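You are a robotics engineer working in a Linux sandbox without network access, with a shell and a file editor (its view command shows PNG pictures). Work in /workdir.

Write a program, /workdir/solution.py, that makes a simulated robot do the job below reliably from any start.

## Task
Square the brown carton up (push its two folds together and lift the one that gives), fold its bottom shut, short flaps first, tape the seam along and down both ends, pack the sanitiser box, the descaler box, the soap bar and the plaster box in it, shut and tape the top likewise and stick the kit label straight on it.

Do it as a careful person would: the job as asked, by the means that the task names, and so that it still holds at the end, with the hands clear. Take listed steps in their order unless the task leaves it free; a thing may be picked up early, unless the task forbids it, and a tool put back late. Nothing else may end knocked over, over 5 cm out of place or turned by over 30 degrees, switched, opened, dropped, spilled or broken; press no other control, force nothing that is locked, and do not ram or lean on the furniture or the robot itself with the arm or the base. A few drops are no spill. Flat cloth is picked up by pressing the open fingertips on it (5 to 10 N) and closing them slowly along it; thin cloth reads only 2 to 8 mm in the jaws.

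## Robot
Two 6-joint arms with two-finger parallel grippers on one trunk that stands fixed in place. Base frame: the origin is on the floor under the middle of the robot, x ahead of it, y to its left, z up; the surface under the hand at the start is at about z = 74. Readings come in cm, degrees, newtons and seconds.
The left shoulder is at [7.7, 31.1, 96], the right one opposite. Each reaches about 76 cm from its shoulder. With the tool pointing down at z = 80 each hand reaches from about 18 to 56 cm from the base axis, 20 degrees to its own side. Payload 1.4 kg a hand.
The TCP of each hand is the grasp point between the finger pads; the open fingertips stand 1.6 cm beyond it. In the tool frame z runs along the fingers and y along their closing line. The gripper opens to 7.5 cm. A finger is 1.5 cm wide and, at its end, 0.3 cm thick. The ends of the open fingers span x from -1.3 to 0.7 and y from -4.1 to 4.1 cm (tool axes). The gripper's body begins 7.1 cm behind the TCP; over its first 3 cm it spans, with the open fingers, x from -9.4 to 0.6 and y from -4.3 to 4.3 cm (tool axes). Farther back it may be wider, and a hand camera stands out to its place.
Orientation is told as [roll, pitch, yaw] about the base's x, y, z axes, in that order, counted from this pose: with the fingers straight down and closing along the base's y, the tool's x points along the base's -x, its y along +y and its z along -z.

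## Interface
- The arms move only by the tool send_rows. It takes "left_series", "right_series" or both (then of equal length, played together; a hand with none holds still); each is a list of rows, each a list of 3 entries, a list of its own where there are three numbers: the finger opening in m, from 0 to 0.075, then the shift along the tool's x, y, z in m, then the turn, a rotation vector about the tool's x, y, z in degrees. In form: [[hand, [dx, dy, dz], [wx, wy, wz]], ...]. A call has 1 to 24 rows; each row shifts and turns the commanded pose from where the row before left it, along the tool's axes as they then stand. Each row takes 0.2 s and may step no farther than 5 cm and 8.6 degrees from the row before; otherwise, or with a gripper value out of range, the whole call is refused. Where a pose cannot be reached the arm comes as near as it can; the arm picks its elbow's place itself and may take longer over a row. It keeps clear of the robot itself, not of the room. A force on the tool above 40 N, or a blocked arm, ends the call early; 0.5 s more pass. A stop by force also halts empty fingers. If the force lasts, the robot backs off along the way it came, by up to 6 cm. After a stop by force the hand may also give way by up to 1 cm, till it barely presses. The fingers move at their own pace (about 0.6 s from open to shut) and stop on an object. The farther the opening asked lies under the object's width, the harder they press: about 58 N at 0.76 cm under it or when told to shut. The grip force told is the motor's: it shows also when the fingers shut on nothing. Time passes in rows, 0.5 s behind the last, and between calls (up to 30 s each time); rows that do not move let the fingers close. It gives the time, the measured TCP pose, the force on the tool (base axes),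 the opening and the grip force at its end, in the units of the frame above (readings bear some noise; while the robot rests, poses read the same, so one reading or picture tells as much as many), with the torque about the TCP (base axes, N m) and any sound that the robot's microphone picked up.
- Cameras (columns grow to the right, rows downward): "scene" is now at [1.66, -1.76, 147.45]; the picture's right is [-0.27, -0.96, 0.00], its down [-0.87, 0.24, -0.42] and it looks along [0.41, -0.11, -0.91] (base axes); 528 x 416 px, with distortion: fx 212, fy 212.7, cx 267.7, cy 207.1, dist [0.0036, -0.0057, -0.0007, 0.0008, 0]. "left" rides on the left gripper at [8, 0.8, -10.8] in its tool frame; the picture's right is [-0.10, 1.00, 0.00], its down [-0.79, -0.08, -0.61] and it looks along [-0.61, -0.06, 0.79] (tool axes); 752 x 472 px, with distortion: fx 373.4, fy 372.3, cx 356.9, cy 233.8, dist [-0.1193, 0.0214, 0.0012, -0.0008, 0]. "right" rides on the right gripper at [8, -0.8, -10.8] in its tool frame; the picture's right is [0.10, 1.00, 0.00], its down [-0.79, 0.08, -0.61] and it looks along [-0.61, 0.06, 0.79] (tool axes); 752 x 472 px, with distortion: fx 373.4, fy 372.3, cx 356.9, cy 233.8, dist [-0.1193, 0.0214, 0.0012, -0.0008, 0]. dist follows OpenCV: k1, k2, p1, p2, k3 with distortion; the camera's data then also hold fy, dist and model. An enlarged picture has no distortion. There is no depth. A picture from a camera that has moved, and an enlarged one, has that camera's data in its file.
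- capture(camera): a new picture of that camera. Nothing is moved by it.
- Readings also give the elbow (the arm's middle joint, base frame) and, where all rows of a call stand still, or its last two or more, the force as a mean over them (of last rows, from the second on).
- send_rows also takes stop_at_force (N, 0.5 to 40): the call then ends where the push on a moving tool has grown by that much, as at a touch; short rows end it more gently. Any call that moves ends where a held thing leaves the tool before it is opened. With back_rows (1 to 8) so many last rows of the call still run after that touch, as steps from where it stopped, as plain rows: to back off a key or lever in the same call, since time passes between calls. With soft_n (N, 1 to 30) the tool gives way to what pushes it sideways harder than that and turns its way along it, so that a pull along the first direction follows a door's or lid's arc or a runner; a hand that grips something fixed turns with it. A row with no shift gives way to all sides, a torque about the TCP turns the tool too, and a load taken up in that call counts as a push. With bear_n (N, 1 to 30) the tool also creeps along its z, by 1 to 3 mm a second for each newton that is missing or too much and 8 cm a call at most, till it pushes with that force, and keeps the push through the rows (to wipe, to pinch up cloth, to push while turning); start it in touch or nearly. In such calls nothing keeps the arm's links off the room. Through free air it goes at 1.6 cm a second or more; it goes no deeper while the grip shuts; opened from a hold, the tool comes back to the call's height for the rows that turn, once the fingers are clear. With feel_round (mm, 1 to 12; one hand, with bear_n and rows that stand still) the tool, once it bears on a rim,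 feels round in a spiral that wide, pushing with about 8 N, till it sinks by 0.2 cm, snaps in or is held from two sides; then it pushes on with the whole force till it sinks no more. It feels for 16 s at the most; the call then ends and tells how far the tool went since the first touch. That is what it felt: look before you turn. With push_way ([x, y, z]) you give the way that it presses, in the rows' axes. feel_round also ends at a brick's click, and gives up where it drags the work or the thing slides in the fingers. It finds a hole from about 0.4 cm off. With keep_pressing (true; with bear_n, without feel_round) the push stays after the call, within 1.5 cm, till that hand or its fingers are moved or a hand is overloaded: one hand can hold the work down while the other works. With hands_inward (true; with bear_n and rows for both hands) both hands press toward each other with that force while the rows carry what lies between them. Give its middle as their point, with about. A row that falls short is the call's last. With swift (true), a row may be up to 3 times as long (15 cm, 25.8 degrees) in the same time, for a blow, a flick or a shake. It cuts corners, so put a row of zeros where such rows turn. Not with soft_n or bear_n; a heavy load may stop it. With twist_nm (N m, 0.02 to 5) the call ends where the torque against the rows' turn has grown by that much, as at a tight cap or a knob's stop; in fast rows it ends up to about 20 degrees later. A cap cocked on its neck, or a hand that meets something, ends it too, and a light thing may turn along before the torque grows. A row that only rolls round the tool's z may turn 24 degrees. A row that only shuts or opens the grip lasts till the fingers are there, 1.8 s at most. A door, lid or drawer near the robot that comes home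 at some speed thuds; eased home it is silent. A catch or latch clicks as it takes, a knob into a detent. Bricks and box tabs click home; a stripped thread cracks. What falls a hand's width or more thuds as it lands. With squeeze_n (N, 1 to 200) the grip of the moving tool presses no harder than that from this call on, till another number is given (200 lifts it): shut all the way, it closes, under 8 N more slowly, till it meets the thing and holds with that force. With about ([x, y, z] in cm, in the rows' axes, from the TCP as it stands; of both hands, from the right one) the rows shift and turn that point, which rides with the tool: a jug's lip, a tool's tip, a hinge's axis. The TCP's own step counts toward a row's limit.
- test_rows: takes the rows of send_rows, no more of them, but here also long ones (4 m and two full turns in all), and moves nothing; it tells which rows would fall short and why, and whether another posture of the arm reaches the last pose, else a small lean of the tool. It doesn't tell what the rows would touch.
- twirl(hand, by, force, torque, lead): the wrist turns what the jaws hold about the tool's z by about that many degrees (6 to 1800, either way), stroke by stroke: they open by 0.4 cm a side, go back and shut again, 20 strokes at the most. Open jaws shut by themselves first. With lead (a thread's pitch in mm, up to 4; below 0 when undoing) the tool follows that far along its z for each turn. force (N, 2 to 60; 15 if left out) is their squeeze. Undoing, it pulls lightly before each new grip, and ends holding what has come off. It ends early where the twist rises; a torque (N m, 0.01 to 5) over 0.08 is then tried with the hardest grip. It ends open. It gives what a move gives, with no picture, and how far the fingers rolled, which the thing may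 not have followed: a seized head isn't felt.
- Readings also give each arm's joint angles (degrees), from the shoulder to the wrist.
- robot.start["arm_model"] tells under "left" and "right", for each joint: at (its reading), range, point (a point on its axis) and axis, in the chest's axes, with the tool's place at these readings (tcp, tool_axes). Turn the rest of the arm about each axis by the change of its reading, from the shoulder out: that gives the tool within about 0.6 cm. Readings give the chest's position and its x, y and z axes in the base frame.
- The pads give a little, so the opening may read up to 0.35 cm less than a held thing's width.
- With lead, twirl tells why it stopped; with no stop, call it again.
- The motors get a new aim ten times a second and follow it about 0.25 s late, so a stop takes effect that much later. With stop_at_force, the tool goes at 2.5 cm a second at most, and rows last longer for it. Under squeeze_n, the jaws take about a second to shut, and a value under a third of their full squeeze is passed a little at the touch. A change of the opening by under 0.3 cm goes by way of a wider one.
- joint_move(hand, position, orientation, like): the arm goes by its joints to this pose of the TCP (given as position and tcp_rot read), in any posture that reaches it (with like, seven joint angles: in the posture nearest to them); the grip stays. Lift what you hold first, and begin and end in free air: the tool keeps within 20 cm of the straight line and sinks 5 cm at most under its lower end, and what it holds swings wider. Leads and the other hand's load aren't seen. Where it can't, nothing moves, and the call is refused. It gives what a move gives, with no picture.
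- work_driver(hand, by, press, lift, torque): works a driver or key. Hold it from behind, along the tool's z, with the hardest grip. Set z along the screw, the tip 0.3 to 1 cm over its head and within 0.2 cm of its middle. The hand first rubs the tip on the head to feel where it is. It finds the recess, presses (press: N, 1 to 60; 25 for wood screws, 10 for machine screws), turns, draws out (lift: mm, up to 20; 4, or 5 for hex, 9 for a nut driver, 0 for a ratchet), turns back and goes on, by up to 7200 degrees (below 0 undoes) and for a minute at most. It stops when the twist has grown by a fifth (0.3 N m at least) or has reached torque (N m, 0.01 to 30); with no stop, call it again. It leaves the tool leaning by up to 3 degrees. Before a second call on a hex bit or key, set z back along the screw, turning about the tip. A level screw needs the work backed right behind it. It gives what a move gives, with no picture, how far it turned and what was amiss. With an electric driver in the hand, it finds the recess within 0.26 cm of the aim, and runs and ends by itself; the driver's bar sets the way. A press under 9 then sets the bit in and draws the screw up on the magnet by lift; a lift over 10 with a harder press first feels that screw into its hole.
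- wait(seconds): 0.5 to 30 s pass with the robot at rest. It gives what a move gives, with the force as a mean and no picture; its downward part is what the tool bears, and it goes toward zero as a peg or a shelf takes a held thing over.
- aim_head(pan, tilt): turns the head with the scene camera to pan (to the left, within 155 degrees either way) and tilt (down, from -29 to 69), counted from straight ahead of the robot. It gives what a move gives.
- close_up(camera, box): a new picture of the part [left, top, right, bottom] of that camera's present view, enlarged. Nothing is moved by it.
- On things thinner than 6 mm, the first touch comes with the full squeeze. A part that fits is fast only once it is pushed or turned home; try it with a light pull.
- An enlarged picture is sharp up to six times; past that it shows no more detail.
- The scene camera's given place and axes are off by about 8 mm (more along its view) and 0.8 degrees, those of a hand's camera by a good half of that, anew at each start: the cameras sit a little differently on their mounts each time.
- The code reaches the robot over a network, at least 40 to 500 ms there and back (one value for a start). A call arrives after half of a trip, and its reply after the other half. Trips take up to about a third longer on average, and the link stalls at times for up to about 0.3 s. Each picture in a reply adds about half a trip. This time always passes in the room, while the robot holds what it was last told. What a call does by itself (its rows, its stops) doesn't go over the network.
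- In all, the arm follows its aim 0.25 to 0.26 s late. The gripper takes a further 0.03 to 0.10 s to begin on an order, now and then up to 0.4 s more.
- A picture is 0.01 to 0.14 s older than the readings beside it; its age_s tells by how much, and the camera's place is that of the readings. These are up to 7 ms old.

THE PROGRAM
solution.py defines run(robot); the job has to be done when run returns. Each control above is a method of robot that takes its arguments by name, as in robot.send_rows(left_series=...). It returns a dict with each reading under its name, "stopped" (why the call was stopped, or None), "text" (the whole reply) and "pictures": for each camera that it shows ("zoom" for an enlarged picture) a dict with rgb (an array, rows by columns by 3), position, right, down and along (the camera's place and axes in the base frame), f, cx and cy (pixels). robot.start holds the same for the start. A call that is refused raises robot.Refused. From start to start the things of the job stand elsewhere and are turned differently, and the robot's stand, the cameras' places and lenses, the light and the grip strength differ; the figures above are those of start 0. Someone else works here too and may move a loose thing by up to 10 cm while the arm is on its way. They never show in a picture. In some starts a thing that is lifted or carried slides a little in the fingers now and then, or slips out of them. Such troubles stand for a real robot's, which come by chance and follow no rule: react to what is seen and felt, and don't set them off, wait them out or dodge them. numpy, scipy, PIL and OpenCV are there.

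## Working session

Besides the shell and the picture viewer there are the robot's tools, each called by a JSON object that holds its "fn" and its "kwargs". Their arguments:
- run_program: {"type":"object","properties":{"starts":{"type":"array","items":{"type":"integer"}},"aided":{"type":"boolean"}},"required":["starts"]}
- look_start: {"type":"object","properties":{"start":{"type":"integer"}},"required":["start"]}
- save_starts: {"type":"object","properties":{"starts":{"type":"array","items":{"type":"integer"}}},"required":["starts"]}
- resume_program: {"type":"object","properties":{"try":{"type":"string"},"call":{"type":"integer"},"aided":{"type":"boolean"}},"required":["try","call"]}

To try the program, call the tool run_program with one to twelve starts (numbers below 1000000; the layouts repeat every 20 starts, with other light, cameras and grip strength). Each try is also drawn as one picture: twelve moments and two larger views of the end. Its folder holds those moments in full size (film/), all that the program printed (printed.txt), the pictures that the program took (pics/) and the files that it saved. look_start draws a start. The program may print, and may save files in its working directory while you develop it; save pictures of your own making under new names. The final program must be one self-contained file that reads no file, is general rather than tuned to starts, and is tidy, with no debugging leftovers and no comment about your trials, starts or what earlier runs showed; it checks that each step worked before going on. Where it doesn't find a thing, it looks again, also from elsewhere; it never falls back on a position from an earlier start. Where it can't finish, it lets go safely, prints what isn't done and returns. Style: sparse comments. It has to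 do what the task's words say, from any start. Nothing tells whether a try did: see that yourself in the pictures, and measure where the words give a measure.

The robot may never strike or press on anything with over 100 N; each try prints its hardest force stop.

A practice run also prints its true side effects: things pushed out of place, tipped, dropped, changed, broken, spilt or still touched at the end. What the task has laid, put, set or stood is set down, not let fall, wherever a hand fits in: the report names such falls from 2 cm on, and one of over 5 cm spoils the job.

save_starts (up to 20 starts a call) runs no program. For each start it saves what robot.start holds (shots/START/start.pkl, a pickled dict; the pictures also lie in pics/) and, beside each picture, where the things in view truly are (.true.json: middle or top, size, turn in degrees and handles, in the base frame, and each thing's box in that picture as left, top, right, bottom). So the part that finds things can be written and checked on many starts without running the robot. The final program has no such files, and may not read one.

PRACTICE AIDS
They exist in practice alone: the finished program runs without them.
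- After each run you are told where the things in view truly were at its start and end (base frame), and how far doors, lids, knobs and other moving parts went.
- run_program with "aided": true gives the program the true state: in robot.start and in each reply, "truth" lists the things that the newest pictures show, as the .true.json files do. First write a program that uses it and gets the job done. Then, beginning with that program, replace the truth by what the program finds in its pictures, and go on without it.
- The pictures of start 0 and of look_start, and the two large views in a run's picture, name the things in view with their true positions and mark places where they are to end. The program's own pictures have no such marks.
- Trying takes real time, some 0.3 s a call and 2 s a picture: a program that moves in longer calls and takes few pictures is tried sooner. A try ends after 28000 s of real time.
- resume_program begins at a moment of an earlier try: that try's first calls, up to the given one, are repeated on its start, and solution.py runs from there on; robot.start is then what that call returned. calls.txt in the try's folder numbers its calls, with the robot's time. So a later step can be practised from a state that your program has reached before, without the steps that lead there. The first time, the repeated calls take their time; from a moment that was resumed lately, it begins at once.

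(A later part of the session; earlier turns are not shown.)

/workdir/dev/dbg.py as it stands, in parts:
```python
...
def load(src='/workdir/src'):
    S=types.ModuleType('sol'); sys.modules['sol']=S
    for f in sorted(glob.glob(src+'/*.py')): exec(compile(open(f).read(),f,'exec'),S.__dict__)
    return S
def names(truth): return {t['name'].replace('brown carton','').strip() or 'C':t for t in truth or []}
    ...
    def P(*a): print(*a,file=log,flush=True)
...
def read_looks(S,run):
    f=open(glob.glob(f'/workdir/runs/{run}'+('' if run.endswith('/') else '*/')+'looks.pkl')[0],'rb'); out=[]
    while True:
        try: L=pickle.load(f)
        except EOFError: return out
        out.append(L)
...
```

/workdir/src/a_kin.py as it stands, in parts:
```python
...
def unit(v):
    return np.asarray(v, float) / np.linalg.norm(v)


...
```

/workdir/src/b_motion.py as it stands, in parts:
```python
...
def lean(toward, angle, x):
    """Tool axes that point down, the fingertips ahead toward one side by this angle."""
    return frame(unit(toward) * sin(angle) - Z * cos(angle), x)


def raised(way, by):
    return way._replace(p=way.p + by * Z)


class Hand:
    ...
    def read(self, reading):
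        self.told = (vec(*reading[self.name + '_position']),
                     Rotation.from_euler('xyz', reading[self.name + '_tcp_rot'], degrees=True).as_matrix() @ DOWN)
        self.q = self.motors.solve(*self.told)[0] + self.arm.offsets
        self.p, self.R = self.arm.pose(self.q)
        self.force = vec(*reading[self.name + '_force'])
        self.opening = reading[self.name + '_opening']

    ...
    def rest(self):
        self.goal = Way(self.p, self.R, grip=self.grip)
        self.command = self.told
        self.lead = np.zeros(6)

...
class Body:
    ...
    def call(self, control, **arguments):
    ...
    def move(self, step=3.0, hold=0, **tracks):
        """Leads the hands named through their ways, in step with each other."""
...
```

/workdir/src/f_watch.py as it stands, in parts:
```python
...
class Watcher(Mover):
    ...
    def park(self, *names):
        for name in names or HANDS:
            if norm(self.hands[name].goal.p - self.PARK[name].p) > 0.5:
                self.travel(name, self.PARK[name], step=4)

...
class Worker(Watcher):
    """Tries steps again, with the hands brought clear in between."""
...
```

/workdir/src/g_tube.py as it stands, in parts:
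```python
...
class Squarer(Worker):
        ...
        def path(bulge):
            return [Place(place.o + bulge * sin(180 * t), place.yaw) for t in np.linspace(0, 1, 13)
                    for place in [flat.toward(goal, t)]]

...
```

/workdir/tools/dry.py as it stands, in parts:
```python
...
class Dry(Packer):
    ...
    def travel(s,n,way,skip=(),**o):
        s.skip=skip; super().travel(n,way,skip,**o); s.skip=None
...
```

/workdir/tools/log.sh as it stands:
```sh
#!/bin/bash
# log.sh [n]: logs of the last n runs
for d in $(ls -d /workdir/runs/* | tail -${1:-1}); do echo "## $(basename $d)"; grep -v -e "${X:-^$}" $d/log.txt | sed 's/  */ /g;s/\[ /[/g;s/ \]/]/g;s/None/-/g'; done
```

```bash
cd /workdir; sed -n 100,130p runs/107_start0/log.txt | cut -c1-260 | sed 's/  */ /g'; echo; sed -n 160,172p runs/107_start10/log.txt | cut -c1-260| sed 's/  */ /g'; grep -E "^ *(322|323|324|325|326)\b" runs/107_start0/calls.txt | cut -c1-600
```

```text
 see#58 inv [ 44 -20 -22 88 82 50 87 0] m=0.98 err [-0.2 0. -0.1] 0.5 87.3 [85, 51, 89, 0]
 press r 92 r 5.0 f 6.5 [ 0. 0.4 -0.1] 0.48816500261295914 89.2 [90, 50, 90, 90]
 see#60 inv [ 45 -19 -22 89 82 49 87 50] m=0.96 err [-0.2 -0.1 -0.1] -0.4 88.9 [88, 50, 88, 51]
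 settle l8>3 r3>2
== 10 tape call 287 t 672
 tape gun#61 [ 38.1 -55.8] -20 err [-0.6 0.3] 0
 tape gun#63 [ 40.8 -56.8] 28 err [-0.6 0. ] 0
 see#64 inv [ 44 -19 -22 89 82 49 87 50] m=0.96 err [-0.2 -0. -0.1] -0.4 88.9 [88, 50, 88, 51]
 STOP 323 stopped in row 14 (left hand): the arm was blocked (hand on something outside); the comman
 323 L [-5. 0.4 18.5] err [ 1.2 -1. 1.9] [-5. -3. 0.] F [1. 1. 3.] o 6.0 ld 0.0 lbf=89 fbf=71 bbf=78 lw=89 bw=91 C[ 44.2 -19. 86.1] -23 up[ 0. 0. -1.]
 STOP 324 stopped in row 6 (left hand): the arm was blocked (hand on something outside); the command
 324 L [-5. 0.4 18.5] err [ 1. -0.7 1.7] [-3. -2. -0.] F [ 0. -0. 4.] o 6.0 ld 0.0 lbf=89 fbf=76 bbf=78 lw=89 bw=91 C[ 44.2 -19. 86.1] -23 up[ 0. 0. -1.]
 324 R [ 13.3 -33.4 14.2] err [ 0.2 -0. -0.2] [-1. -0. 0.] F [-0. 0. -3.] o 2.16 ld 0.0
 STOP 325 stopped in row 6 (left hand): the arm was blocked (hand on something outside); the command
 325 L [-5. 0.4 18.5] err [ 0.9 -0.6 1.8] [-3. -3. 0.] F [-1. -1. 4.] o 6.0 ld 0.0 lbf=89 fbf=75 bbf=77 lw=89 bw=91 C[ 44.2 -19. 86.1] -23 up[ 0. 0. -1.]
 325 R [ 13.3 -33.4 14.2] err [-0.2 -0.3 -0.4] [-1. 1. -0.] F [-0. 0. -4.] o 2.16 ld 0.0
 STOP 326 stopped in row 6 (left hand): the arm was blocked (hand on something outside); the command
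 326 L [-5. 0.4 18.5] err [ 0.9 -0.5 1.9] [-3. -2. 0.] F [0. 0. 3.] o 6.0 ld 0.0 lbf=89 bbf=76 fbf=74 lw=89 bw=91 C[ 44.2 -19. 86.1] -23 up[ 0. 0. -1.]
 326 R [ 13.3 -33.4 14.2] err [ 0.1 -0.1 -0.2] [-0. 0. 0.] F [-0. -0. -4.] o 2.16 ld 0.0
!! tape, try 1: a move was stopped: stopped in row 6 (left hand): the arm was blocked (hand on something outside); the commanded pose is now the measured one
 tape gun#67 [ 41.8 -57.7] 31 err [-0.7 0.1] 0
 see#68 inv [ 44 -18 -26 89 82 52 87 50] m=0.97 err [-0.2 -0. -0.1] -0.3 88.7 [88, 52, 88, 52]
 STOP 356 stopped in row 14 (left hand): the arm was blocked (hand on something outside); the comman
 356 L [-5. 0.4 18.5] err [ 0.7 -0.3 1.9] [-3. -2. 1.] F [0. 1. 3.] o 5.97 ld 0.0 lbf=89 bbf=74 fbf=74 lw=89 bw=91 C[ 43.4 -18.2 86.1] -27 up[ 0. 0. -1.]
!! tape, try 2: a move was stopped: stopped in row 14 (left hand): the arm was blocked (hand on something outside); the commanded pose is now the measured one
 tape gun#71 [ 42.7 -58.3] 35 err [-0.5 -0. ] 0
 see#72 inv [ 43 -17 -30 90 82 50 87 51] m=0.98 err [-0.2 0. -0.1] 0.6 88.6 [88, 52, 88, 52]
 STOP 386 stopped in row 14 (left hand): the arm was blocked (hand on something outside); the comman
 386 L [-5. 0.4 18.5] err [ 0.9 -0.4 1.9] [-3. -2. 0.] F [-0. -0. 3.] o 5.96 ld 0.0 lbf=89 bbf=74 fbf=73 lw=89 rbf=89 bw=91 C[ 43. -17.4 86.1] -30 up[-0. -0. -1.]
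!! tape, try 3: a move was stopped: stopped in row 14 (left hand): the arm was blocked (hand on something outside); the commanded pose is now the measured one
GAVE UP 'tape' failed 3 times

 settle r5>2 r2>2 r7>3 r5>1 r4>1 l5>3 r1>1 r4>2
== 11 turn_over call 357 t 788
 see#68 inv [ 42 -19 -16 90 90 90 90 90] m=0.97 err [-0.2 0.1 -0.1] 0.3 89.5 [90, 90, 90, 90]
 STOP 369 stopped in row 3 (left hand): the arm was blocked (hand on something outside); the command
 369 L [-0.9 8. 14.9] err [-3.4 -1.4 -4. ] [ 4. 6. -5.] F [-1. 2. -0.] o 0.0 ld 0.0 bw=90 fbf=90 bbf=90 lbf=90 rbf=90 rw=90 lw=90 C[ 41.4 -18.1 87.8] 20 up[ 0.1 -0.3 -1. ]
 369 R [-0.3 -8.4 14.9] err [2.7 0.6 2.5] [-0. -8. 1.] F [ 0. -1. 0.] o 0.01 ld 0.0
!! turn over, try 1: a move was stopped: stopped in row 3 (left hand): the arm was blocked (hand on something outside); the commanded pose is now the measured one
 see#70 inv [ 42 -15 5 90 90 90 90 90] m=0.97 err [-0.2 0.1 -0.1] 0.4 89.5 [90, 90, 90, 90]
 STOP 396 stopped in row 13 (left hand): the arm was blocked (hand on something outside); the comman
 396 L [-0.9 8. 17.9] err [-1.9 0.5 -2.8] [ 3. 5. -3.] F [-0. 0. -1.] o 0.0 ld 0.0 bw=90 bbf=90 fbf=90 lbf=90 lw=90 rbf=90 C[ 41.4 -14.8 88.2] -15 up[-0.9 -0.4 -0.3]
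 396 R [-0.3 -8.4 17.9] err [0.3 0.5 0.5] [ 1. -1. 0.] F [-0. -2. 0.] o 0.0 ld 0.0
!! turn over, try 2: a move was stopped: stopped in row 13 (left hand): the arm was blocked (hand on something outside); the commanded pose is now the measured one
 see#72 fac [ 41 -14 14 90 0 0 0 0] m=0.98 err [-0.2 0.1 -0. ] 75.8 89.5 [1, 0, 0, 0]
322 734.9 s send_rows
323 739.1 s send_rows
324 741.6 s send_rows
325 744.2 s send_rows
326 746.7 s send_rows
```

```bash
cd /workdir; for s in 3 6 10; do echo "# $s"; sed -n '/== 12 splay/,$p' runs/107_start$s/log.txt | cut -c1-200 | sed 's/  */ /g'; done; grep -n "def splay" -A32 dev/flow.py
```

```text
# 3
== 12 splay call 398 t 872
 see#72 upr [ 41 -18 -17 90 44 0 1 0] m=0.97 err [-0.3 -0.1 -0. ] -0.6 88.7 [0, -1, 0, 1]
 refit#74 upr [ 41 -17 -20 92 44 0 0 0] m=0.97 err [-0.2 -0.1 -0. ] -0.0 88.7 [0, -1, 1, 1]
 press l 114 r 10.4 f 4.5 [-0.3 0. -0. ] -0.751209432404039 88.7 [-86, -1, 0, 1]
 see#75 upr [ 42 -17 -20 90 38 0 2 0] m=0.97 err [-0.3 -0.2 -0. ] -0.3 88.7 [-35, -1, 2, 1]
!! splay, try 1: the near flap has not bent outward
 429 left hand out of reach, approached as far as the arm can: row 2 (row 2: joint 4 at its end (1 is at the shoulder); short by 0.5 cm and 1.0 degrees)
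 see#76 upr [ 42 -17 -19 90 37 0 2 0] m=0.97 err [-0.4 -0.2 -0. ] -0.4 88.7 [-35, -1, 2, 1]
 refit#78 upr [ 42 -17 -23 91 37 0 0 0] m=0.97 err [-0.3 -0.2 -0. ] -0.2 88.7 [None, -1, 0, 1]
 press l 113 r 9.0 f 4.5 [-0.4 -0.2 -0. ] -0.15168241657654846 88.7 [-101, -2, -1, 1]
 see#79 upr [ 42 -17 -22 91 35 0 1 0] m=0.97 err [-0.4 -0.2 -0. ] -0.3 88.7 [-31, -1, 0, 1]
!! splay, try 2: the near flap has not bent outward
 see#80 upr [ 42 -17 -22 91 35 0 0 0] m=0.97 err [-0.3 -0.1 -0. ] -0.1 88.7 [-31, -1, 0, 1]
 refit#82 upr [ 43 -17 -24 91 35 0 0 0] m=0.97 err [-0.3 -0.2 -0. ] -0.4 88.7 [None, -1, 0, 1]
 press l 112 r 8.8 f 4.5 [-0.3 -0.1 -0. ] -0.404454067455184 88.7 [-102, -2, 0, 1]
 see#83 upr [ 43 -17 -24 90 31 0 2 0] m=0.97 err [-0.4 -0.2 -0. ] -0.5 88.7 [-34, -2, 1, 1]
!! splay, try 3: the near flap has not bent outward
GAVE UP 'splay' failed 3 times
== end call 492 t 1060
# 6
== 12 splay call 441 t 935
 see#74 upr [ 44 -18 -38 93 32 0 0 0] m=0.95 err [-0.3 0.1 0. ] -0.0 87.5 [0, 6, 0, 1]
 see#76 upr [ 43 -18 -22 93 34 0 0 0] m=0.94 err [-0.3 -0.1 0.1] -0.3 87.5 [0, 3, 0, 1]
 refit#78 upr [ 43 -18 -23 93 34 0 0 0] m=0.94 err [-0.4 -0.1 0.1] -0.4 87.5 [None, 3, -1, 1]
 press l 118 r 10.5 f 8.1 [-0.8 0. 0.1] 0.17888974694256632 87.4 [-110, 3, -2, 1]
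 see#79 upr [ 44 -18 -22 93 28 0 1 0] m=0.94 err [-0.3 -0.1 0.1] -0.0 87.5 [-34, 3, 0, 1]
!! splay, try 1: the near flap has not bent outward
 see#80 upr [ 44 -18 -23 93 28 0 1 0] m=0.94 err [-0.4 -0.1 0.1] 0.2 87.5 [-34, 3, 0, 1]
 refit#82 upr [ 44 -18 -23 93 28 0 0 0] m=0.94 err [-0.3 -0.1 0.1] 0.0 87.5 [None, 3, 0, 1]
 press l 115 r 7.7 f 4.5 [-0.4 -0.1 0.1] 0.020737302239155042 87.5 [-119, 3, -1, 1]
 see#83 upr [ 45 -18 -22 94 26 0 0 0] m=0.94 err [-0.3 -0.2 0.1] -0.0 None [-39, 3, 0, 1]
!! splay, try 2: the near flap has not bent outward
 see#84 upr [ 45 -19 -23 93 25 0 1 0] m=0.95 err [-0.4 -0.1 0.1] 0.2 None [-39, 3, 0, 1]
 refit#86 upr [ 45 -18 -24 93 25 0 0 0] m=0.95 err [-0.4 -0.1 0.1] 0.1 87.5 [None, 3, 0, 1]
!! splay, try 3: the left hand cannot reach [ 43. -15. 92.]
GAVE UP 'splay' failed 3 times
== end call 537 t 1110
# 10
== 12 splay call 450 t 1003
 see#77 upr [ 44 -18 -32 88 37 0 -1 0] m=0.95 err [-0.1 0. 0.1] 0.4 89.4 [1, 1, 0, 1]
 refit#79 upr [ 44 -18 -36 89 37 0 0 0] m=0.95 err [-0.3 -0.1 0.1] -0.0 89.4 [1, 1, 0, 1]
!! splay, try 1: the left hand cannot reach [ 43. -15. 90.]
 see#80 upr [ 44 -18 -35 90 37 0 -1 0] m=0.95 err [-0.2 -0. 0.1] 0.6 89.4 [1, 1, 0, 1]
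 see#82 upr [ 43 -18 -23 90 34 0 2 0] m=0.96 err [-0.4 -0.1 0.1] -0.3 89.4 [1, 0, 0, 1]
 refit#84 upr [ 43 -18 -25 91 34 0 0 0] m=0.96 err [-0.3 -0.1 0.1] -0.3 89.4 [1, 0, 0, 1]
 press l 117 r 7.7 f 5.7 [-0.3 -0.1 -0. ] -0.2684702029187136 89.4 [-118, -2, -1, 1]
 see#85 upr [ 44 -18 -24 90 32 0 1 0] m=0.95 err [-0.3 -0.2 -0. ] -0.3 89.4 [-43, -2, 0, 1]
!! splay, try 2: the near flap has not bent outward
 see#86 upr [ 44 -18 -24 90 32 0 1 0] m=0.95 err [-0.3 -0.2 -0. ] -0.2 89.4 [-43, None, 0, 1]
 refit#88 upr [ 44 -18 -25 90 32 0 0 0] m=0.95 err [-0.3 -0.2 -0. ] -0.5 89.4 [None, -1, -1, 1]
 press l 119 r 7.5 f 4.5 [-0.3 -0.2 -0. ] -0.4750905616402292 89.4 [-120, -1, -1, 1]
 see#89 upr [ 44 -19 -24 90 30 0 2 0] m=0.95 err [-0.3 -0.1 -0. ] -0.4 89.5 [-39, None, 0, 1]
!! splay, try 3: the near flap has not bent outward
GAVE UP 'splay' failed 3 times
== end call 545 t 1180
271:def splay(b,rim=9.9):
272-    at=see_box(b); e,m=at.u,at.v
273-    hold,release=clip(b,RIGHT,Flap(at,-e,10.17,rim,-1),m,0,0,(20,30,40,50)); at=see_box(b)
274-    fold(b,LEFT,Flap(at,-e,-10.17,rim,0),[leaning(-m,0,l) for l in (20,30,40)],0,110,4.5,lambda F:hold(F*.5-4*Z))
275-    park(b,LEFT); release(); see_box(b)
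276-GOODS={'sanitiser box':(8.2,4.6,3.6),'descaler box':(7.8,4.4,3.0),'soap bar':(7.5,4.6,2.6),'plaster box':(7.0,4.2,2.8)}
277-def see_good(b,name):
278-    t=b.truth(False)[name]; P('   ',name,t['centre'],t['yaw'],t.get('tilt')); return vec(*t['centre']),t['yaw']
279-def on_good(c,yaw,size,s,l,up=0,g=None):
280-    d=Rz(yaw)@X; return Way(c+s*d+(size[2]/2-.2+up)*Z,lean(d,l,-d),grip=g)
281-def world(b,near=-55):
282-    T=b.truth(False); at=see_box(b)
283-    b.things['carton']=[at.block((-10.4,10.4),(-7.4,7.4),(0,17.4)),at.block((-16.4,-10),(-7,7),(10,14.5))]
284-    b.things['feeder']=[Place((57.5,16.2),13).block((-1.5,10.5),(-6,6),(0,7.5))]
285-    b.things['gun']=[REST.block((-6.3,25),(-4.5,8),(0,6))]
286-    for k,size in GOODS.items():
287-        if k in T: b.things[k]=[Block(vec(*T[k]['centre']),Rz(T[k]['yaw']),vec(*size)/2)]
288-    return at
289-def pick(b,n,name,c,yaw,size,s,l):
290-    G=lambda up,g=None: on_good(c,yaw,size,s,l,up,g); M=lambda w,**k: b.move(**{n:w},**k); h=b.hands[n]
291-    b.travel(n,G(6,7.5)); M(G(3),step=2); b.settle(n); M(G(0),step=1); b.settle(n); b.set_grip(n,0,squeeze_n=20); P('    grip',h.opening)
292-    w=G(0); b.loads[n]=np.array([np.r_[w.R.T@(c+k*Rz(yaw)@X-w.p),2.6] for k in (-2,2)]); del b.things[name]
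293-    M(G(6),step=2)
294-def relay(b,name):
295-    world(b); size=GOODS[name]; c,yaw=see_good(b,name); c1=vec(35,3,TABLE+size[2]/2)
296-    yaw,l,y1=b.choose(LEFT,[(yaw+k,l,y1) for l in (0,10,20,30) for k in (0,180) for y1 in (20,0,-20)],lambda o:[on_good(p,y,size,0,o[1],up,7.5) for p,y in ((c,o[0]),(c1,o[2])) for up in (0,6)],skip=('table',name)); P('   ',yaw,l,y1)
297-    pick(b,LEFT,name,c,yaw,size,0,l); G=lambda up,g=None: on_good(c1,y1,size,0,l,up,g)
298-    b.travel(LEFT,G(6)); b.move(left=G(2),step=2); b.settle(LEFT); b.move(left=G(-.2),step=1,hold=1); b.set_grip(LEFT,7); b.move(left=G(6)); b.loads[LEFT]=np.zeros((0,4))
299-    b.travel(LEFT,Way(vec(34,28,102),DOWN)); return (c1,y1) if os.getcwd()=='/tmp/dry' else see_good(b,name)
300-def pack(b):
301-    for name,(a,row) in zip(GOODS,((2.2,1),(2.6,-1),(-5.9,-1),(-6.1,1))):
302-        c,yaw=relay(b,name); size=GOODS[name]; world(b); s,l=(1.5-size[0]/2,10) if a>0 else (size[0]/2-1.7,0)
303-        yaw=b.choose(RIGHT,(yaw,yaw+180),lambda y:[on_good(c,y,size,s,l,up) for up in (0,6)],skip=('table',name))
```

```bash
cd /workdir; for s in 3 6 10; do echo "# $s"; sed -n '/== 10 tape/,/== 12 splay/p' runs/107_start$s/log.txt | grep -v "STOP\|^ *[0-9]* [LR] \|gun#" | cut -c1-170 | sed 's/  */ /g;s/\[ /[/g'; done
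```

```text
# 3
== 10 tape call 254 t 559
 see#60 inv [43 -18 -16 89 80 48 86 49] m=0.98 err [-0.2 -0. -0.1] -0.1 88.1 [88, 50, 88, 51]
!! tape, try 1: a move was stopped: stopped in row 6 (left hand): the arm was blocked (hand on something outside); the commanded pose is now the measured one
 see#64 inv [42 -18 -21 87 80 52 86 50] m=0.98 err [-0.2 -0.1 -0.1] -0.6 87.9 [88, 53, 88, 52]
 gun #67 before err handle [-0.4 -0.2 0.5] centre [-0.6 -0.4 0.4] roller b -0.8 -15.0 92
 roll [13. -4.2] is [13.1 0.3 -3. ] true b -0.6 carton [-0.2 -0.1 -0.1]
 roll [11.7 -4.2] is [9.9 -0.6 -4. ] true b -1.7 carton [-2.3 -0. -0.1]
 336 heard: rip
 roll [9.9 -4.2] is [7.5 -0.6 -4.3] true b -1.7 carton [-4.7 0. -0.1]
 337 heard: rip
 roll [9.9 -2.5] is [6.1 -0.7 -3.2] true b -1.8 carton [-6.1 0.2 -0.1]
 roll [9.9 -0.5] is [6.1 -0.6 -1.1] true b -1.8 carton [-6.1 0.2 -0.1]
 roll [6.1 2. ] is [0.9 -0.3 1.5] true b -1.3 carton [-6.3 0.2 -0.1]
 roll [0.9 1.3] is [-0.1 -1.1 0.9] true b -1.9 carton [-6.3 0.2 -0.1]
 341 heard: snap, rip
 roll [1.6 0.9] is [0.8 -0.4 0.9] true b -1.2 carton [-6.3 0.2 -0.1]
 345 heard: rip, rip, rip
 roll [-6.9 0.9] is [-7.5 -0.4 1.2] true b -1.0 carton [-6.3 0.2 -0.1]
 346 heard: rip, rip
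 roll [-12.9 0.9] is [-12.9 -0. 1.3] true b -0.8 carton [-6.3 0.2 -0.1]
 roll [-13.6 1.3] is [-13.7 -0.3 1.3] true b -0.9 carton [-6.3 0.2 -0.1]
 348 heard: rip
 roll [-14.3 1.3] is [-14.3 -0.4 1.4] true b -0.9 carton [-6.3 0.2 -0.1]
 roll [-15. 1.3] is [-14.9 -0.4 1.4] true b -1.0 carton [-6.3 0.2 -0.1]
 roll [-15.7 1.3] is [-16.9 -0.3 0.4] true b -1.0 carton [-6.3 0.2 -0.1]
 roll [-17.2 -1.2] is [-15.7 -1. -0.1] true b -1.6 carton [-4.8 -0.8 0.1]
 roll [-17.2 -4.7] is [-15.7 -0.7 -3.2] true b -1.4 carton [-4.8 -0.9 0.1]
 353 heard: snap
 roll [-17.2 -4.7] is [-15.6 0.2 -2.8] true b -0.5 carton [-4.4 -0.6 0.3]
 roll [-19.2 -3.7] is [-19.1 0.1 -3.4] true b -0.3 carton [-4.8 -0.9 0. ]
 roll [-20.2 5. ] is [-20.7 0.8 6. ] true b 0.4 carton [-4.7 -1. 0. ]
 see#68 inv [38 -17 -11 89 90 90 90 90] m=0.97 err [-0.2 -0. -0.1] 0.2 88.8 [90, 90, 90, 90]
 settle r2>2 r2>6 r2>1 r6>1 r3>1 l6>2 r12>8 r9>2 r3>2 l18>11 r13>11 r9>4
== 11 turn_over call 371 t 806
 see#69 inv [38 -17 -10 89 90 90 90 90] m=0.97 err [-0.2 -0. -0.1] 0.0 88.8 [90, 90, 90, 90]
 see#71 upr [41 -18 -18 91 0 0 0 0] m=0.96 err [-0.3 -0.1 -0. ] -0.2 88.7 [0, -1, 0, 1]
 settle l21>10 r5>3
== 12 splay call 398 t 872
# 6
== 10 tape call 262 t 554
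 see#60 inv [44 -18 -16 89 81 48 90 49] m=0.97 err [-0.2 -0.1 -0.1] -0.3 88.5 [88, 49, 90, 51]
 gun #63 before err handle [-0. -0.5 0.2] centre [-0.4 -1.1 0.1] roller b -1.9 -24.0 88
 roll [13. -4.2] is [12.7 0.3 -4.5] true b -1.5 carton [-0.2 -0.2 -0.1]
 roll [11.7 -4.2] is [11.3 -0.1 -4.4] true b -2.1 carton [-0.7 -0.2 -0.1]
 roll [11.3 -4.2] is [11.3 -0.1 -4.4] true b -2.2 carton [-0.7 -0.2 -0.1]
 roll [11.3 -2.5] is [8.7 -0.5 -3.4] true b -2.7 carton [-3.3 -0.2 -0.1]
 roll [11.3 -0.5] is [8.7 -0.4 -1.6] true b -2.6 carton [-3.3 -0.2 -0.1]
 312 heard: rip
 roll [8.7 2. ] is [3.9 0.5 1.1] true b -1.4 carton [-3.3 -0.2 -0.1]
 313 heard: rip
 roll [3.9 1.3] is [3.2 0.2 1. ] true b -1.5 carton [-3.3 -0.2 -0.1]
 roll [4.2 1. ] is [3.5 0.2 0.9] true b -1.4 carton [-3.3 -0.2 -0.1]
 318 heard: rip, rip
 roll [-4.3 0.9] is [-4.4 -0. 1.1] true b -1.8 carton [-3.3 -0.3 -0.1]
 319 heard: rip, rip
 roll [-10.3 0.9] is [-10.4 0.2 1. ] true b -1.7 carton [-3.3 -0.3 -0.1]
 roll [-11. 1.] is [-10.9 0. 1. ] true b -1.7 carton [-3.3 -0.3 -0.1]
 roll [-11.7 1. ] is [-11.7 -0.1 1. ] true b -2.0 carton [-3.3 -0.3 -0.1]
 roll [-12.4 1. ] is [-12.3 -0. 1. ] true b -1.7 carton [-3.3 -0.3 -0.1]
 roll [-13.1 1. ] is [-14.4 -0.8 -0.7] true b -2.1 carton [-3.3 -0.3 -0.1]
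 roll [-14.6 -1.5] is [-13.5 -1.4 -1.2] true b -2.9 carton [-2.9 -0.5 -0.1]
 roll [-14.6 -5. ] is [-13.5 -0.9 -4.3] true b -2.5 carton [-2.9 -0.5 -0.1]
 326 heard: snap
 roll [-14.6 -5. ] is [-12.8 -0.8 -4.4] true b -2.6 carton [-2.1 -0.5 -0.1]
 roll [-16.6 -4. ] is [-16.8 0.5 -3.7] true b -1.2 carton [-2.1 -0.5 -0.1]
 roll [-17.6 5. ] is [-17.6 0.6 5. ] true b -0.9 carton [-2.1 -0.5 -0.1]
 see#64 inv [42 -18 -13 88 90 90 90 90] m=0.97 err [-0.2 -0.1 -0.1] -0.0 88.0 [90, 90, 90, 90]
 settle r4>8 r6>6 r3>2 r8>1 r3>1 l6>5 r3>3 r3>2
== 11 turn_over call 343 t 726
 see#65 inv [42 -18 -13 88 90 90 90 90] m=0.97 err [-0.2 -0.1 -0.1] 0.1 88.0 [90, 90, 90, 90]
 see#67 fac [45 -18 -26 100 0 0 0 0] m=0.94 err [0.1 -0.1 -0.5] 0.5 88.0 [0, 1, None, 90]
 see#69 fac [45 -19 -35 99 0 0 0 0] m=0.96 err [0.4 0.1 -0.4] 0.1 87.9 [0, 1, None, 90]
!! turn over, try 1: the carton has not turned over
 see#71 fac [45 -19 -31 104 0 0 0 0] m=0.95 err [0.5 0.2 -0.6] -0.5 87.5 [0, 4, None, 90]
 see#73 upr [44 -18 -38 93 0 0 0 0] m=0.94 err [-0.2 0.1 0. ] 0.1 87.5 [0, 6, 0, 1]
 settle l8>4 r7>3 l5>3 r8>4 l3>3 r8>1 l4>2 r5>2
== 12 splay call 441 t 935
# 10
== 10 tape call 280 t 616
 see#63 inv [45 -19 -18 90 82 49 87 49] m=0.97 err [-0.2 -0.1 -0.1] -0.0 89.2 [87, 50, 88, 51]
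 gun #66 before err handle [0.1 -0.2 0. ] centre [-0.3 -0.4 -0.1] roller b -0.8 -21.0 89
 roll [13. -4.2] is [12.7 0.2 -4.3] true b -0.7 carton [-0.2 -0.1 -0.1]
 322 heard: rip
 roll [11.6 -4.2] is [10.9 0.1 -4.3] true b -1.0 carton [-0.9 -0.1 -0.1]
 roll [10.9 -4.2] is [10.1 0.1 -4.3] true b -0.9 carton [-1.7 -0.1 -0.1]
 324 heard: rip
 roll [10.9 -2.5] is [8.1 -0.2 -3.4] true b -1.3 carton [-3.7 -0.1 -0.1]
 325 heard: rip
 roll [10.9 -0.5] is [8.1 -0.3 -1.6] true b -1.3 carton [-3.7 -0.1 -0.1]
 326 heard: rip
 roll [8.1 2. ] is [3.5 0.5 1.3] true b -0.4 carton [-3.7 -0.1 -0.1]
 327 heard: rip
 roll [3.5 1.3] is [2.8 0.3 1.2] true b -0.4 carton [-3.7 -0.1 -0.1]
 roll [3.6 1.2] is [2.8 0.3 1.2] true b -0.4 carton [-3.7 -0.1 -0.1]
 332 heard: rip, rip
 roll [-4.9 1.2] is [-4.9 -0.1 1.2] true b -0.9 carton [-3.7 -0.1 -0.1]
 333 heard: rip, rip
 roll [-10.9 1.2] is [-11.1 0.2 1.2] true b -0.5 carton [-3.7 -0.1 -0.1]
 roll [-11.6 1.2] is [-11.5 0. 1.2] true b -0.7 carton [-3.7 -0.1 -0.1]
 335 heard: rip
 roll [-12.3 1.2] is [-12.3 -0.1 1.2] true b -0.9 carton [-3.7 -0.1 -0.1]
 roll [-13. 1.2] is [-12.9 -0.1 1.2] true b -0.9 carton [-3.7 -0.1 -0.1]
 roll [-13.7 1.2] is [-15.4 -1.8 -1.8] true b -2.0 carton [-3.7 -0.1 -0.1]
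 roll [-15.2 -1.3] is [-14.6 -0.5 -0.8] true b -1.2 carton [-3.6 -0.2 -0.1]
 roll [-15.2 -4.8] is [-14.6 -0.1 -3.9] true b -0.7 carton [-3.6 -0.3 -0.1]
 340 heard: rip, snap
 roll [-15.2 -4.8] is [-13.9 0. -4. ] true b -0.7 carton [-2.7 -0.3 -0.1]
 roll [-17.2 -3.8] is [-17.6 0.7 -3.3] true b 0.2 carton [-2.7 -0.3 -0.1]
 roll [-18.2 5. ] is [-18.2 0.6 5.2] true b -0.0 carton [-2.8 -0.3 -0.1]
 see#67 inv [42 -19 -16 90 90 90 90 90] m=0.97 err [-0.2 0.1 -0.1] 0.2 89.5 [90, 90, 90, 90]
 settle r5>2 r2>2 r7>3 r5>1 r4>1 l5>3 r1>1 r4>2
== 11 turn_over call 357 t 788
 see#68 inv [42 -19 -16 90 90 90 90 90] m=0.97 err [-0.2 0.1 -0.1] 0.3 89.5 [90, 90, 90, 90]
!! turn over, try 1: a move was stopped: stopped in row 3 (left hand): the arm was blocked (hand on something outside); the commanded pose is now the measured one
 see#70 inv [42 -15 5 90 90 90 90 90] m=0.97 err [-0.2 0.1 -0.1] 0.4 89.5 [90, 90, 90, 90]
!! turn over, try 2: a move was stopped: stopped in row 13 (left hand): the arm was blocked (hand on something outside); the commanded pose is now the measured one
 see#72 fac [41 -14 14 90 0 0 0 0] m=0.98 err [-0.2 0.1 -0. ] 75.8 89.5 [1, 0, 0, 0]
 see#74 fac [42 -17 -34 90 0 0 0 0] m=0.96 err [-0.2 -0.1 -0.1] 78.7 89.4 [None, None, 0, 1]
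 see#76 upr [44 -18 -32 90 0 0 0 0] m=0.95 err [-0.3 0.1 0.1] 0.3 89.4 [1, 1, 0, 1]
 settle l4>12 r7>6 l1>2 r6>1 l2>3 r5>8 l4>4 r10>4
== 12 splay call 450 t 1003
```

```bash
cd /workdir; cat tools/looks.py; cat > /tmp/m.py <<'E'
import sys; sys.path.insert(0,'/workdir/dev')
import dbg,cv2,numpy as np
S=dbg.load(); ims=[]
for run,ks in (('107_start3/',(67,68,72,75)),('107_start6/',(63,64,67,79)),('107_start10/',(66,67,77,85))):
    L={l['k']:l for l in dbg.read_looks(S,run)}
    ims.append(np.hstack([cv2.resize(cv2.imdecode(L[k]['pic']['rgb'],1)[:,:,::-1],(440,346)) for k in ks]))
cv2.imwrite('/workdir/view/a.png',np.vstack(ims))
E
python /tmp/m.py
```

```text
# looks.py run cols k... : sheet of saved looks with the hidden parts tinted and the true/kept carton drawn
import sys; sys.path.insert(0,'/workdir/dev'); import dbg; S=dbg.load(); globals().update({k:v for k,v in S.__dict__.items() if not k.startswith('__')})
def show(ims,cols,w=None,name='a'):
    ims=[i if i.ndim==3 else np.dstack([i]*3) for i in ims]; ims=[i if i.dtype==np.uint8 else (np.clip(i,0,1)*255).astype(np.uint8) for i in ims]
    w=w or min(528,1400//cols); ims=[cv2.resize(i,(w,w*i.shape[0]//i.shape[1]),interpolation=cv2.INTER_AREA) for i in ims]; h=max(i.shape[0] for i in ims)
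    A=np.zeros((h*((len(ims)+cols-1)//cols),w*cols,3),np.uint8)
    for n,i in enumerate(ims): A[n//cols*h:n//cols*h+i.shape[0],n%cols*w:n%cols*w+w]=i
    cv2.imwrite(f'/workdir/view/{name}.png',A[...,::-1])
def draw(v,c=None,tag='',col=(255,255,0)):
    im=(np.clip(v.rgb*1.2,0,1)*255).astype(np.uint8); im[...,2][v.clear==0]//=2
    if c:
        p,w=c.lines(v.eye,c.panels())
        for a,b in zip(v.project(p-w/4),v.project(p+w/4)): cv2.line(im,a.round().astype(int).tolist(),b.round().astype(int).tolist(),col,1)
    cv2.putText(im,tag,(5,24),0,.8,(255,0,0),2); return im
if __name__=='__main__':
    Ls=dbg.read_looks(S,sys.argv[1]); ims=[]
    for k in sys.argv[3:]:
        bare=k.endswith('b'); k=int(k.rstrip('b')); k=k if k>0 else len(Ls)+1+k
        ims.append(draw(dbg.view_of(S,Ls[k-1]),None if bare else Ls[min(k,len(Ls)-1)]['carton'],f"{k} {Ls[k-1]['by']}"))
    show(ims,int(sys.argv[2]))
```

View /workdir/view/a.png

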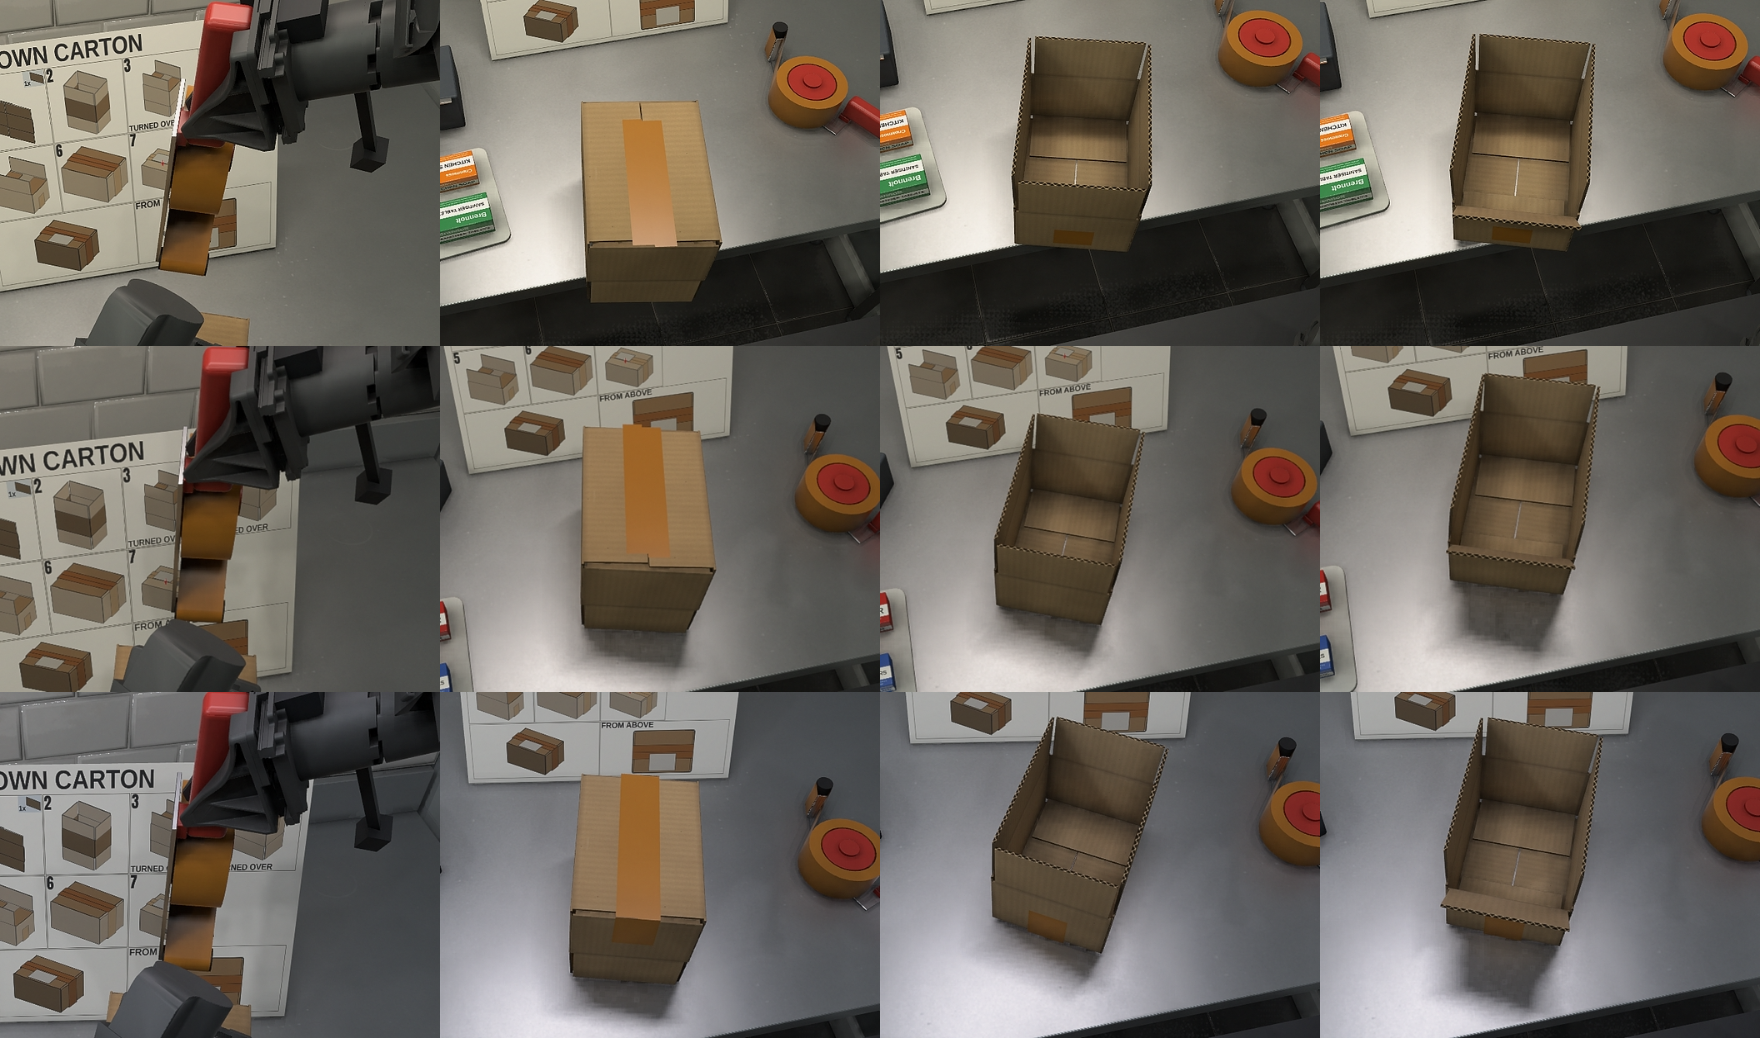

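```bash
cd /workdir
cat > dev/exp_hold.py <<'E'
import sys; sys.path.insert(0,'/workdir/dev')
import dbg,numpy as np
S=dbg.load(); globals().update({k:v for k,v in S.__dict__.items() if not k.startswith('__')})
def run(robot):
    log=open('log.txt','w'); P=lambda *a:print(*a,file=log,flush=True)
    s=Worker(robot); s.park(); h=s.left
    def C():
        T=dbg.names(s.call('capture',camera='scene')['truth']); return vec(*T['C']['centre'])
    c=C(); P(c); p=vec(41,-17,74.8); out=unit((p-h.arm.base)*vec(1,1,0))
    for ang,g in (38,6),(45,6),(52,6),(45,0),(52,0):
      try:
        R=lean(out,ang,-out); s.travel(LEFT,tip(p+3*Z,R,grip=g)); s.move(left=[tip(p,R),tip(p,R,-8*Z)],step=1,hold=1)
        for d in -1,1:
            a,f=C(),h.fingertip; s.move(left=tip(p+(d-1)*1.5*out,R,-8*Z+3.6*d*out),step=.5,hold=1)
            P(ang,g,d,'tip',round((h.fingertip-f)@out,1),'carton',round((C()-a)@out,1),'lean',round(np.degrees(np.arccos(-h.R[2,2]))),h.force)
        s.move(left=[Way(h.p),Way(h.p+3*Z)])
      except Trouble as t: P(ang,g,t)
    for ang,pre,n in (45,0,25),(45,8,25),(52,8,20):
      try:
        R=lean(out,ang,-out); s.travel(LEFT,tip(p+3*Z,R,grip=6)); s.move(left=[tip(p,R),tip(p,R,-pre*Z)],step=1,hold=1); p0=h.fingertip
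        for k in range(2):
            r=s.call('send_rows',left_series=[[.06,[0,0,0],[0,0,0]]]*20,bear_n=n,push_way=(h.command[1].T@-Z).tolist(),keep_pressing=True)
            P(ang,pre,n,'F',h.force,'moved',h.fingertip-p0,round(np.degrees(np.arccos(-h.R[2,2]))),r['text'][:230].replace('\n','|'))
        s.move(right=raised(s.right.goal,-3)); P(' right moved',h.force,h.fingertip-p0); s.move(right=raised(s.right.goal,3)); s.call('wait',seconds=3); P(' waited',h.force,h.fingertip-p0)
        r=s.call('send_rows',left_series=[[.06,[0,0,0],[0,0,0]]]*3); P(' zero rows',h.force,h.fingertip-p0,r['stopped'])
        r=s.call('send_rows',left_series=[[.06,(h.command[1].T@Z*.02).tolist(),[0,0,0]]]*7); P(' up 14',h.force,h.fingertip-p0,round(np.degrees(np.arccos(-h.R[2,2]))),r['stopped'])
        h.rest()
      except Trouble as t: P(ang,t)
E
cat > solution.py <<'E'
exec(open('/workdir/dev/exp_hold.py').read())
E
```

```text
(no output)
```

{"fn": "run_program", "kwargs": {"starts": [6], "aided": true}}

```text
start 6: the program ran to its end; ended at 112 s after 54 calls; force stops 0; side effects: none; picture: runs/108_start6/film.png
truly, at the start (base frame, cm): brown carton middle [40.2, -8.7, 74.2], turned -70.0 degrees; sanitiser box middle [37.6, 23.8, 76.6], turned -93.0 degrees; brown carton inside top [36.0, -10.3, 81.3], turned -70.0 degrees; descaler box middle [37.5, 11.8, 76.3], turned -88.0 degrees; soap bar middle [29.2, 23.8, 76.1], turned -93.0 degrees; plaster box middle [29.1, 11.8, 76.2], turned -88.0 degrees; kit label middle [54.9, 15.2, 81.5], turned -120.0 degrees; brown carton left bottom flap middle [31.4, -8.7, 74.8], turned to 0.0 degrees (shut 90.0, open 0.0); brown carton front bottom flap middle [32.1, -11.7, 74.2], turned to 0.0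 degrees (shut 90.0, open 0.0); stores board middle [33.3, 17.8, 74.4], turned -91.0 degrees; brown carton left wall middle [39.2, -5.9, 74.8], turned to 2.0 degrees (shut 90.0, open 0.0); brown carton back bottom flap middle [36.9, -24.8, 75.1], turned to 0.0 degrees (shut 90.0, open 0.0); brown carton back wall middle [45.0, -21.9, 75.1], turned to 178.0 degrees (shut 90.0, open 0.0); brown carton left top flap middle [46.9, -3.1, 74.8], turned to 0.0 degrees (shut 90.0, open 0.0); brown carton front top flap middle [48.3, -5.8, 74.2], turned to 0.0 degrees (shut 90.0, open 0.0); label feeder middle [58.2, 13.3, 77.7], turned -120.0 degrees
truly, at the end (base frame, cm): brown carton middle [45.6, -16.4, 74.2], turned -74.0 degrees; sanitiser box middle [37.6, 23.8, 76.6], turned -93.0 degrees; brown carton inside top [41.3, -17.6, 81.3], turned -74.0 degrees; descaler box middle [37.5, 11.8, 76.3], turned -88.0 degrees; soap bar middle [29.2, 23.8, 76.1], turned -93.0 degrees; plaster box middle [29.1, 11.8, 76.2], turned -88.0 degrees; kit label middle [54.9, 15.2, 81.5], turned -120.0 degrees; brown carton left bottom flap middle [36.8, -15.7, 74.8], turned to 0.4 degrees (shut 90.0, open 0.0); brown carton left wall middle [44.8, -13.5, 74.8], turned to 2.0 degrees (shut 90.0, open 0.0); brown carton front bottom flap middle [37.3, -18.7, 74.2], turned to 0.0 degrees (shut 90.0, open 0.0); brown carton left top flap middle [52.7, -11.3, 74.8], turned to 0.0 degrees (shut 90.0, open 0.0); brown carton front top flap middle [53.9, -14.0, 74.2], turned to 0.1 degrees (shut 90.0, open 0.0); brown carton back bottom flap middle [41.0, -32.2, 75.1], turned to 0.0 degrees (shut 90.0, open 0.0); brown carton back wall middle [49.4, -29.8, 75.1], turned to 178.0 degrees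 (shut 90.0, open 0.0); brown carton right bottom flap middle [42.2, -35.0, 74.4], turned to -0.0 degrees (shut 90.0, open 0.0); brown carton back top flap middle [57.7, -27.5, 75.1], turned to -1.0 degrees (shut 90.0, open 0.0)
truly, parts that move: brown carton left bottom flap turns from 90 (shut) to 0 (open) degrees: 0 at the start, 0 to 0.4 on the way, 0.4 at the end; brown carton front bottom flap turns from 90 (shut) to 0 (open) degrees: 0 at the start, 0 to 0.1 on the way, 0 at the end; brown carton left wall turns from 90 (shut) to 0 (open) degrees: 2 at the start, 2 to 2 on the way, 2 at the end; brown carton back bottom flap turns from 90 (shut) to 0 (open) degrees: 0 at the start, 0 to 0 on the way, 0 at the end; brown carton back wall turns from 90 (shut) to 0 (open) degrees: 178 at the start, 178 to 178 on the way, 178 at the end; brown carton left top flap turns from 90 (shut) to 0 (open) degrees: 0 at the start, 0 to 0 on the way, 0 at the end; brown carton front top flap turns from 90 (shut) to 0 (open) degrees: 0 at the start, 0 to 0.1 on the way, 0.1 at the end; brown carton back top flap turns from 90 (shut) to 0 (open) degrees: 0 at the start, -1 to 0 on the way, -1 at the end
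```

```bash
cd /workdir; tools/log.sh 1
```

```text
## 108_start6
[40.2 -8.7 74.2]
38 6 -1 tip -2.4 carton -2.1 lean 42 [2. -3.5 9.1]
38 6 1 tip 2.4 carton 2.0 lean 40 [-5.3 6.2 13.9]
45 6 a move was stopped: stopped in row 8 (left hand): the arm was blocked (hand on something outside); the commanded pose is now the measured one
52 6 a move was stopped: stopped in row 7 (left hand): the arm was blocked (hand on something outside); the commanded pose is now the measured one
45 0 a move was stopped: stopped in row 8 (left hand): the arm was blocked (hand on something outside); the commanded pose is now the measured one
52 0 a move was stopped: stopped in row 10 (left hand): the arm was blocked (hand on something outside); the commanded pose is now the measured one
45 0 25 F [-8. 7.5 24.5] moved [2.6 -3.6 -0.3] 60 clock: 54.9|left_position: [43.87, -21.19, 77.59]|left_tcp_rot: [0.3, -59.7, -54.4]|left_force: [-8.0, 7.5, 24.5]|left_mean force: [-3.77, 4.4, 15.72]|left_still pressing with: 25|left_torque: [1.88, 0.97, 0.16]|left_opening: 6.02
45 0 25 F [-6.4 7.7 26.] moved [2.7 -3.7 -0.3] 60 clock: 59.5|left_position: [43.96, -21.29, 77.59]|left_tcp_rot: [0.3, -59.7, -54.3]|left_force: [-6.4, 7.7, 26.0]|left_mean force: [-6.74, 7.56, 25.27]|left_still pressing with: 25|left_torque: [2.15, 1.16, 0.14]|left_opening: 6.0
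 right moved [-6.2 6.5 25.4] [2.7 -3.7 -0.3]
 waited [-4.6 5.9 25.8] [2.7 -3.7 -0.3]
 zero rows [-4.6 5.6 24.9] [2.7 -3.7 -0.3] -
 up 14 [2. -2.5 -0.6] [-1. 1.7 0.5] 44 -
45 8 25 F [0.7 0.6 2.5] moved [4.5 -2.2 0.5] 57 clock: 76.7|left_position: [44.51, -18.47, 78.01]|left_tcp_rot: [2.6, -56.6, -50.6]|left_force: [0.7, 0.6, 2.5]|left_mean force: [-4.28, 6.12, 19.38]|left_torque: [0.04, 0.0, 0.02]|left_opening: 6.06|left_gripper_force: 0.2|left_j
45 8 25 F [-6.1 8.6 20.4] moved [7.6 -6.7 0.4] 61 clock: 81.3|left_position: [47.61, -22.95, 77.86]|left_tcp_rot: [1.4, -61.1, -50.4]|left_force: [-6.1, 8.6, 20.4]|left_mean force: [-4.26, 5.73, 13.18]|left_still pressing with: 25|left_torque: [2.31, 1.99, -0.03]|left_opening: 6.
 right moved [-7.5 9.7 22.] [7.7 -6.8 0.4]
 waited [-6.6 7.7 22.8] [8. -7.3 0.4]
 zero rows [-5.8 7. 23.4] [8.1 -7.3 0.4] -
 up 14 [1.2 -1.5 -0.6] [2.8 -1.2 3.8] 56 -
52 8 20 F [0.1 0.8 1.9] moved [2. -1.9 0.6] 62 clock: 98.7|left_position: [42.23, -18.63, 77.96]|left_tcp_rot: [3.8, -62.1, -57.3]|left_force: [0.1, 0.8, 1.9]|left_mean force: [-3.26, 4.62, 16.84]|left_torque: [0.08, -0.06, -0.02]|left_opening: 6.03|left_gripper_force: 0.0|lef
52 8 20 F [-7.6 10.2 19.] moved [3. -3.5 0.5] 62 clock: 103.3|left_position: [43.25, -20.17, 77.85]|left_tcp_rot: [3.4, -62.3, -57.2]|left_force: [-7.6, 10.2, 19.0]|left_mean force: [-6.23, 8.76, 15.24]|left_still pressing with: 20|left_torque: [1.98, 1.37, -0.07]|left_opening: 
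 right moved [-7.5 10.1 18.9] [3. -3.5 0.5]
 waited [-6.9 10.7 19.2] [3.1 -3.5 0.5]
 zero rows [-7.5 10.6 17.6] [3.1 -3.5 0.5] -
 up 14 [2.2 -1.3 0.1] [-0.2 1. 9.] 62 -
```

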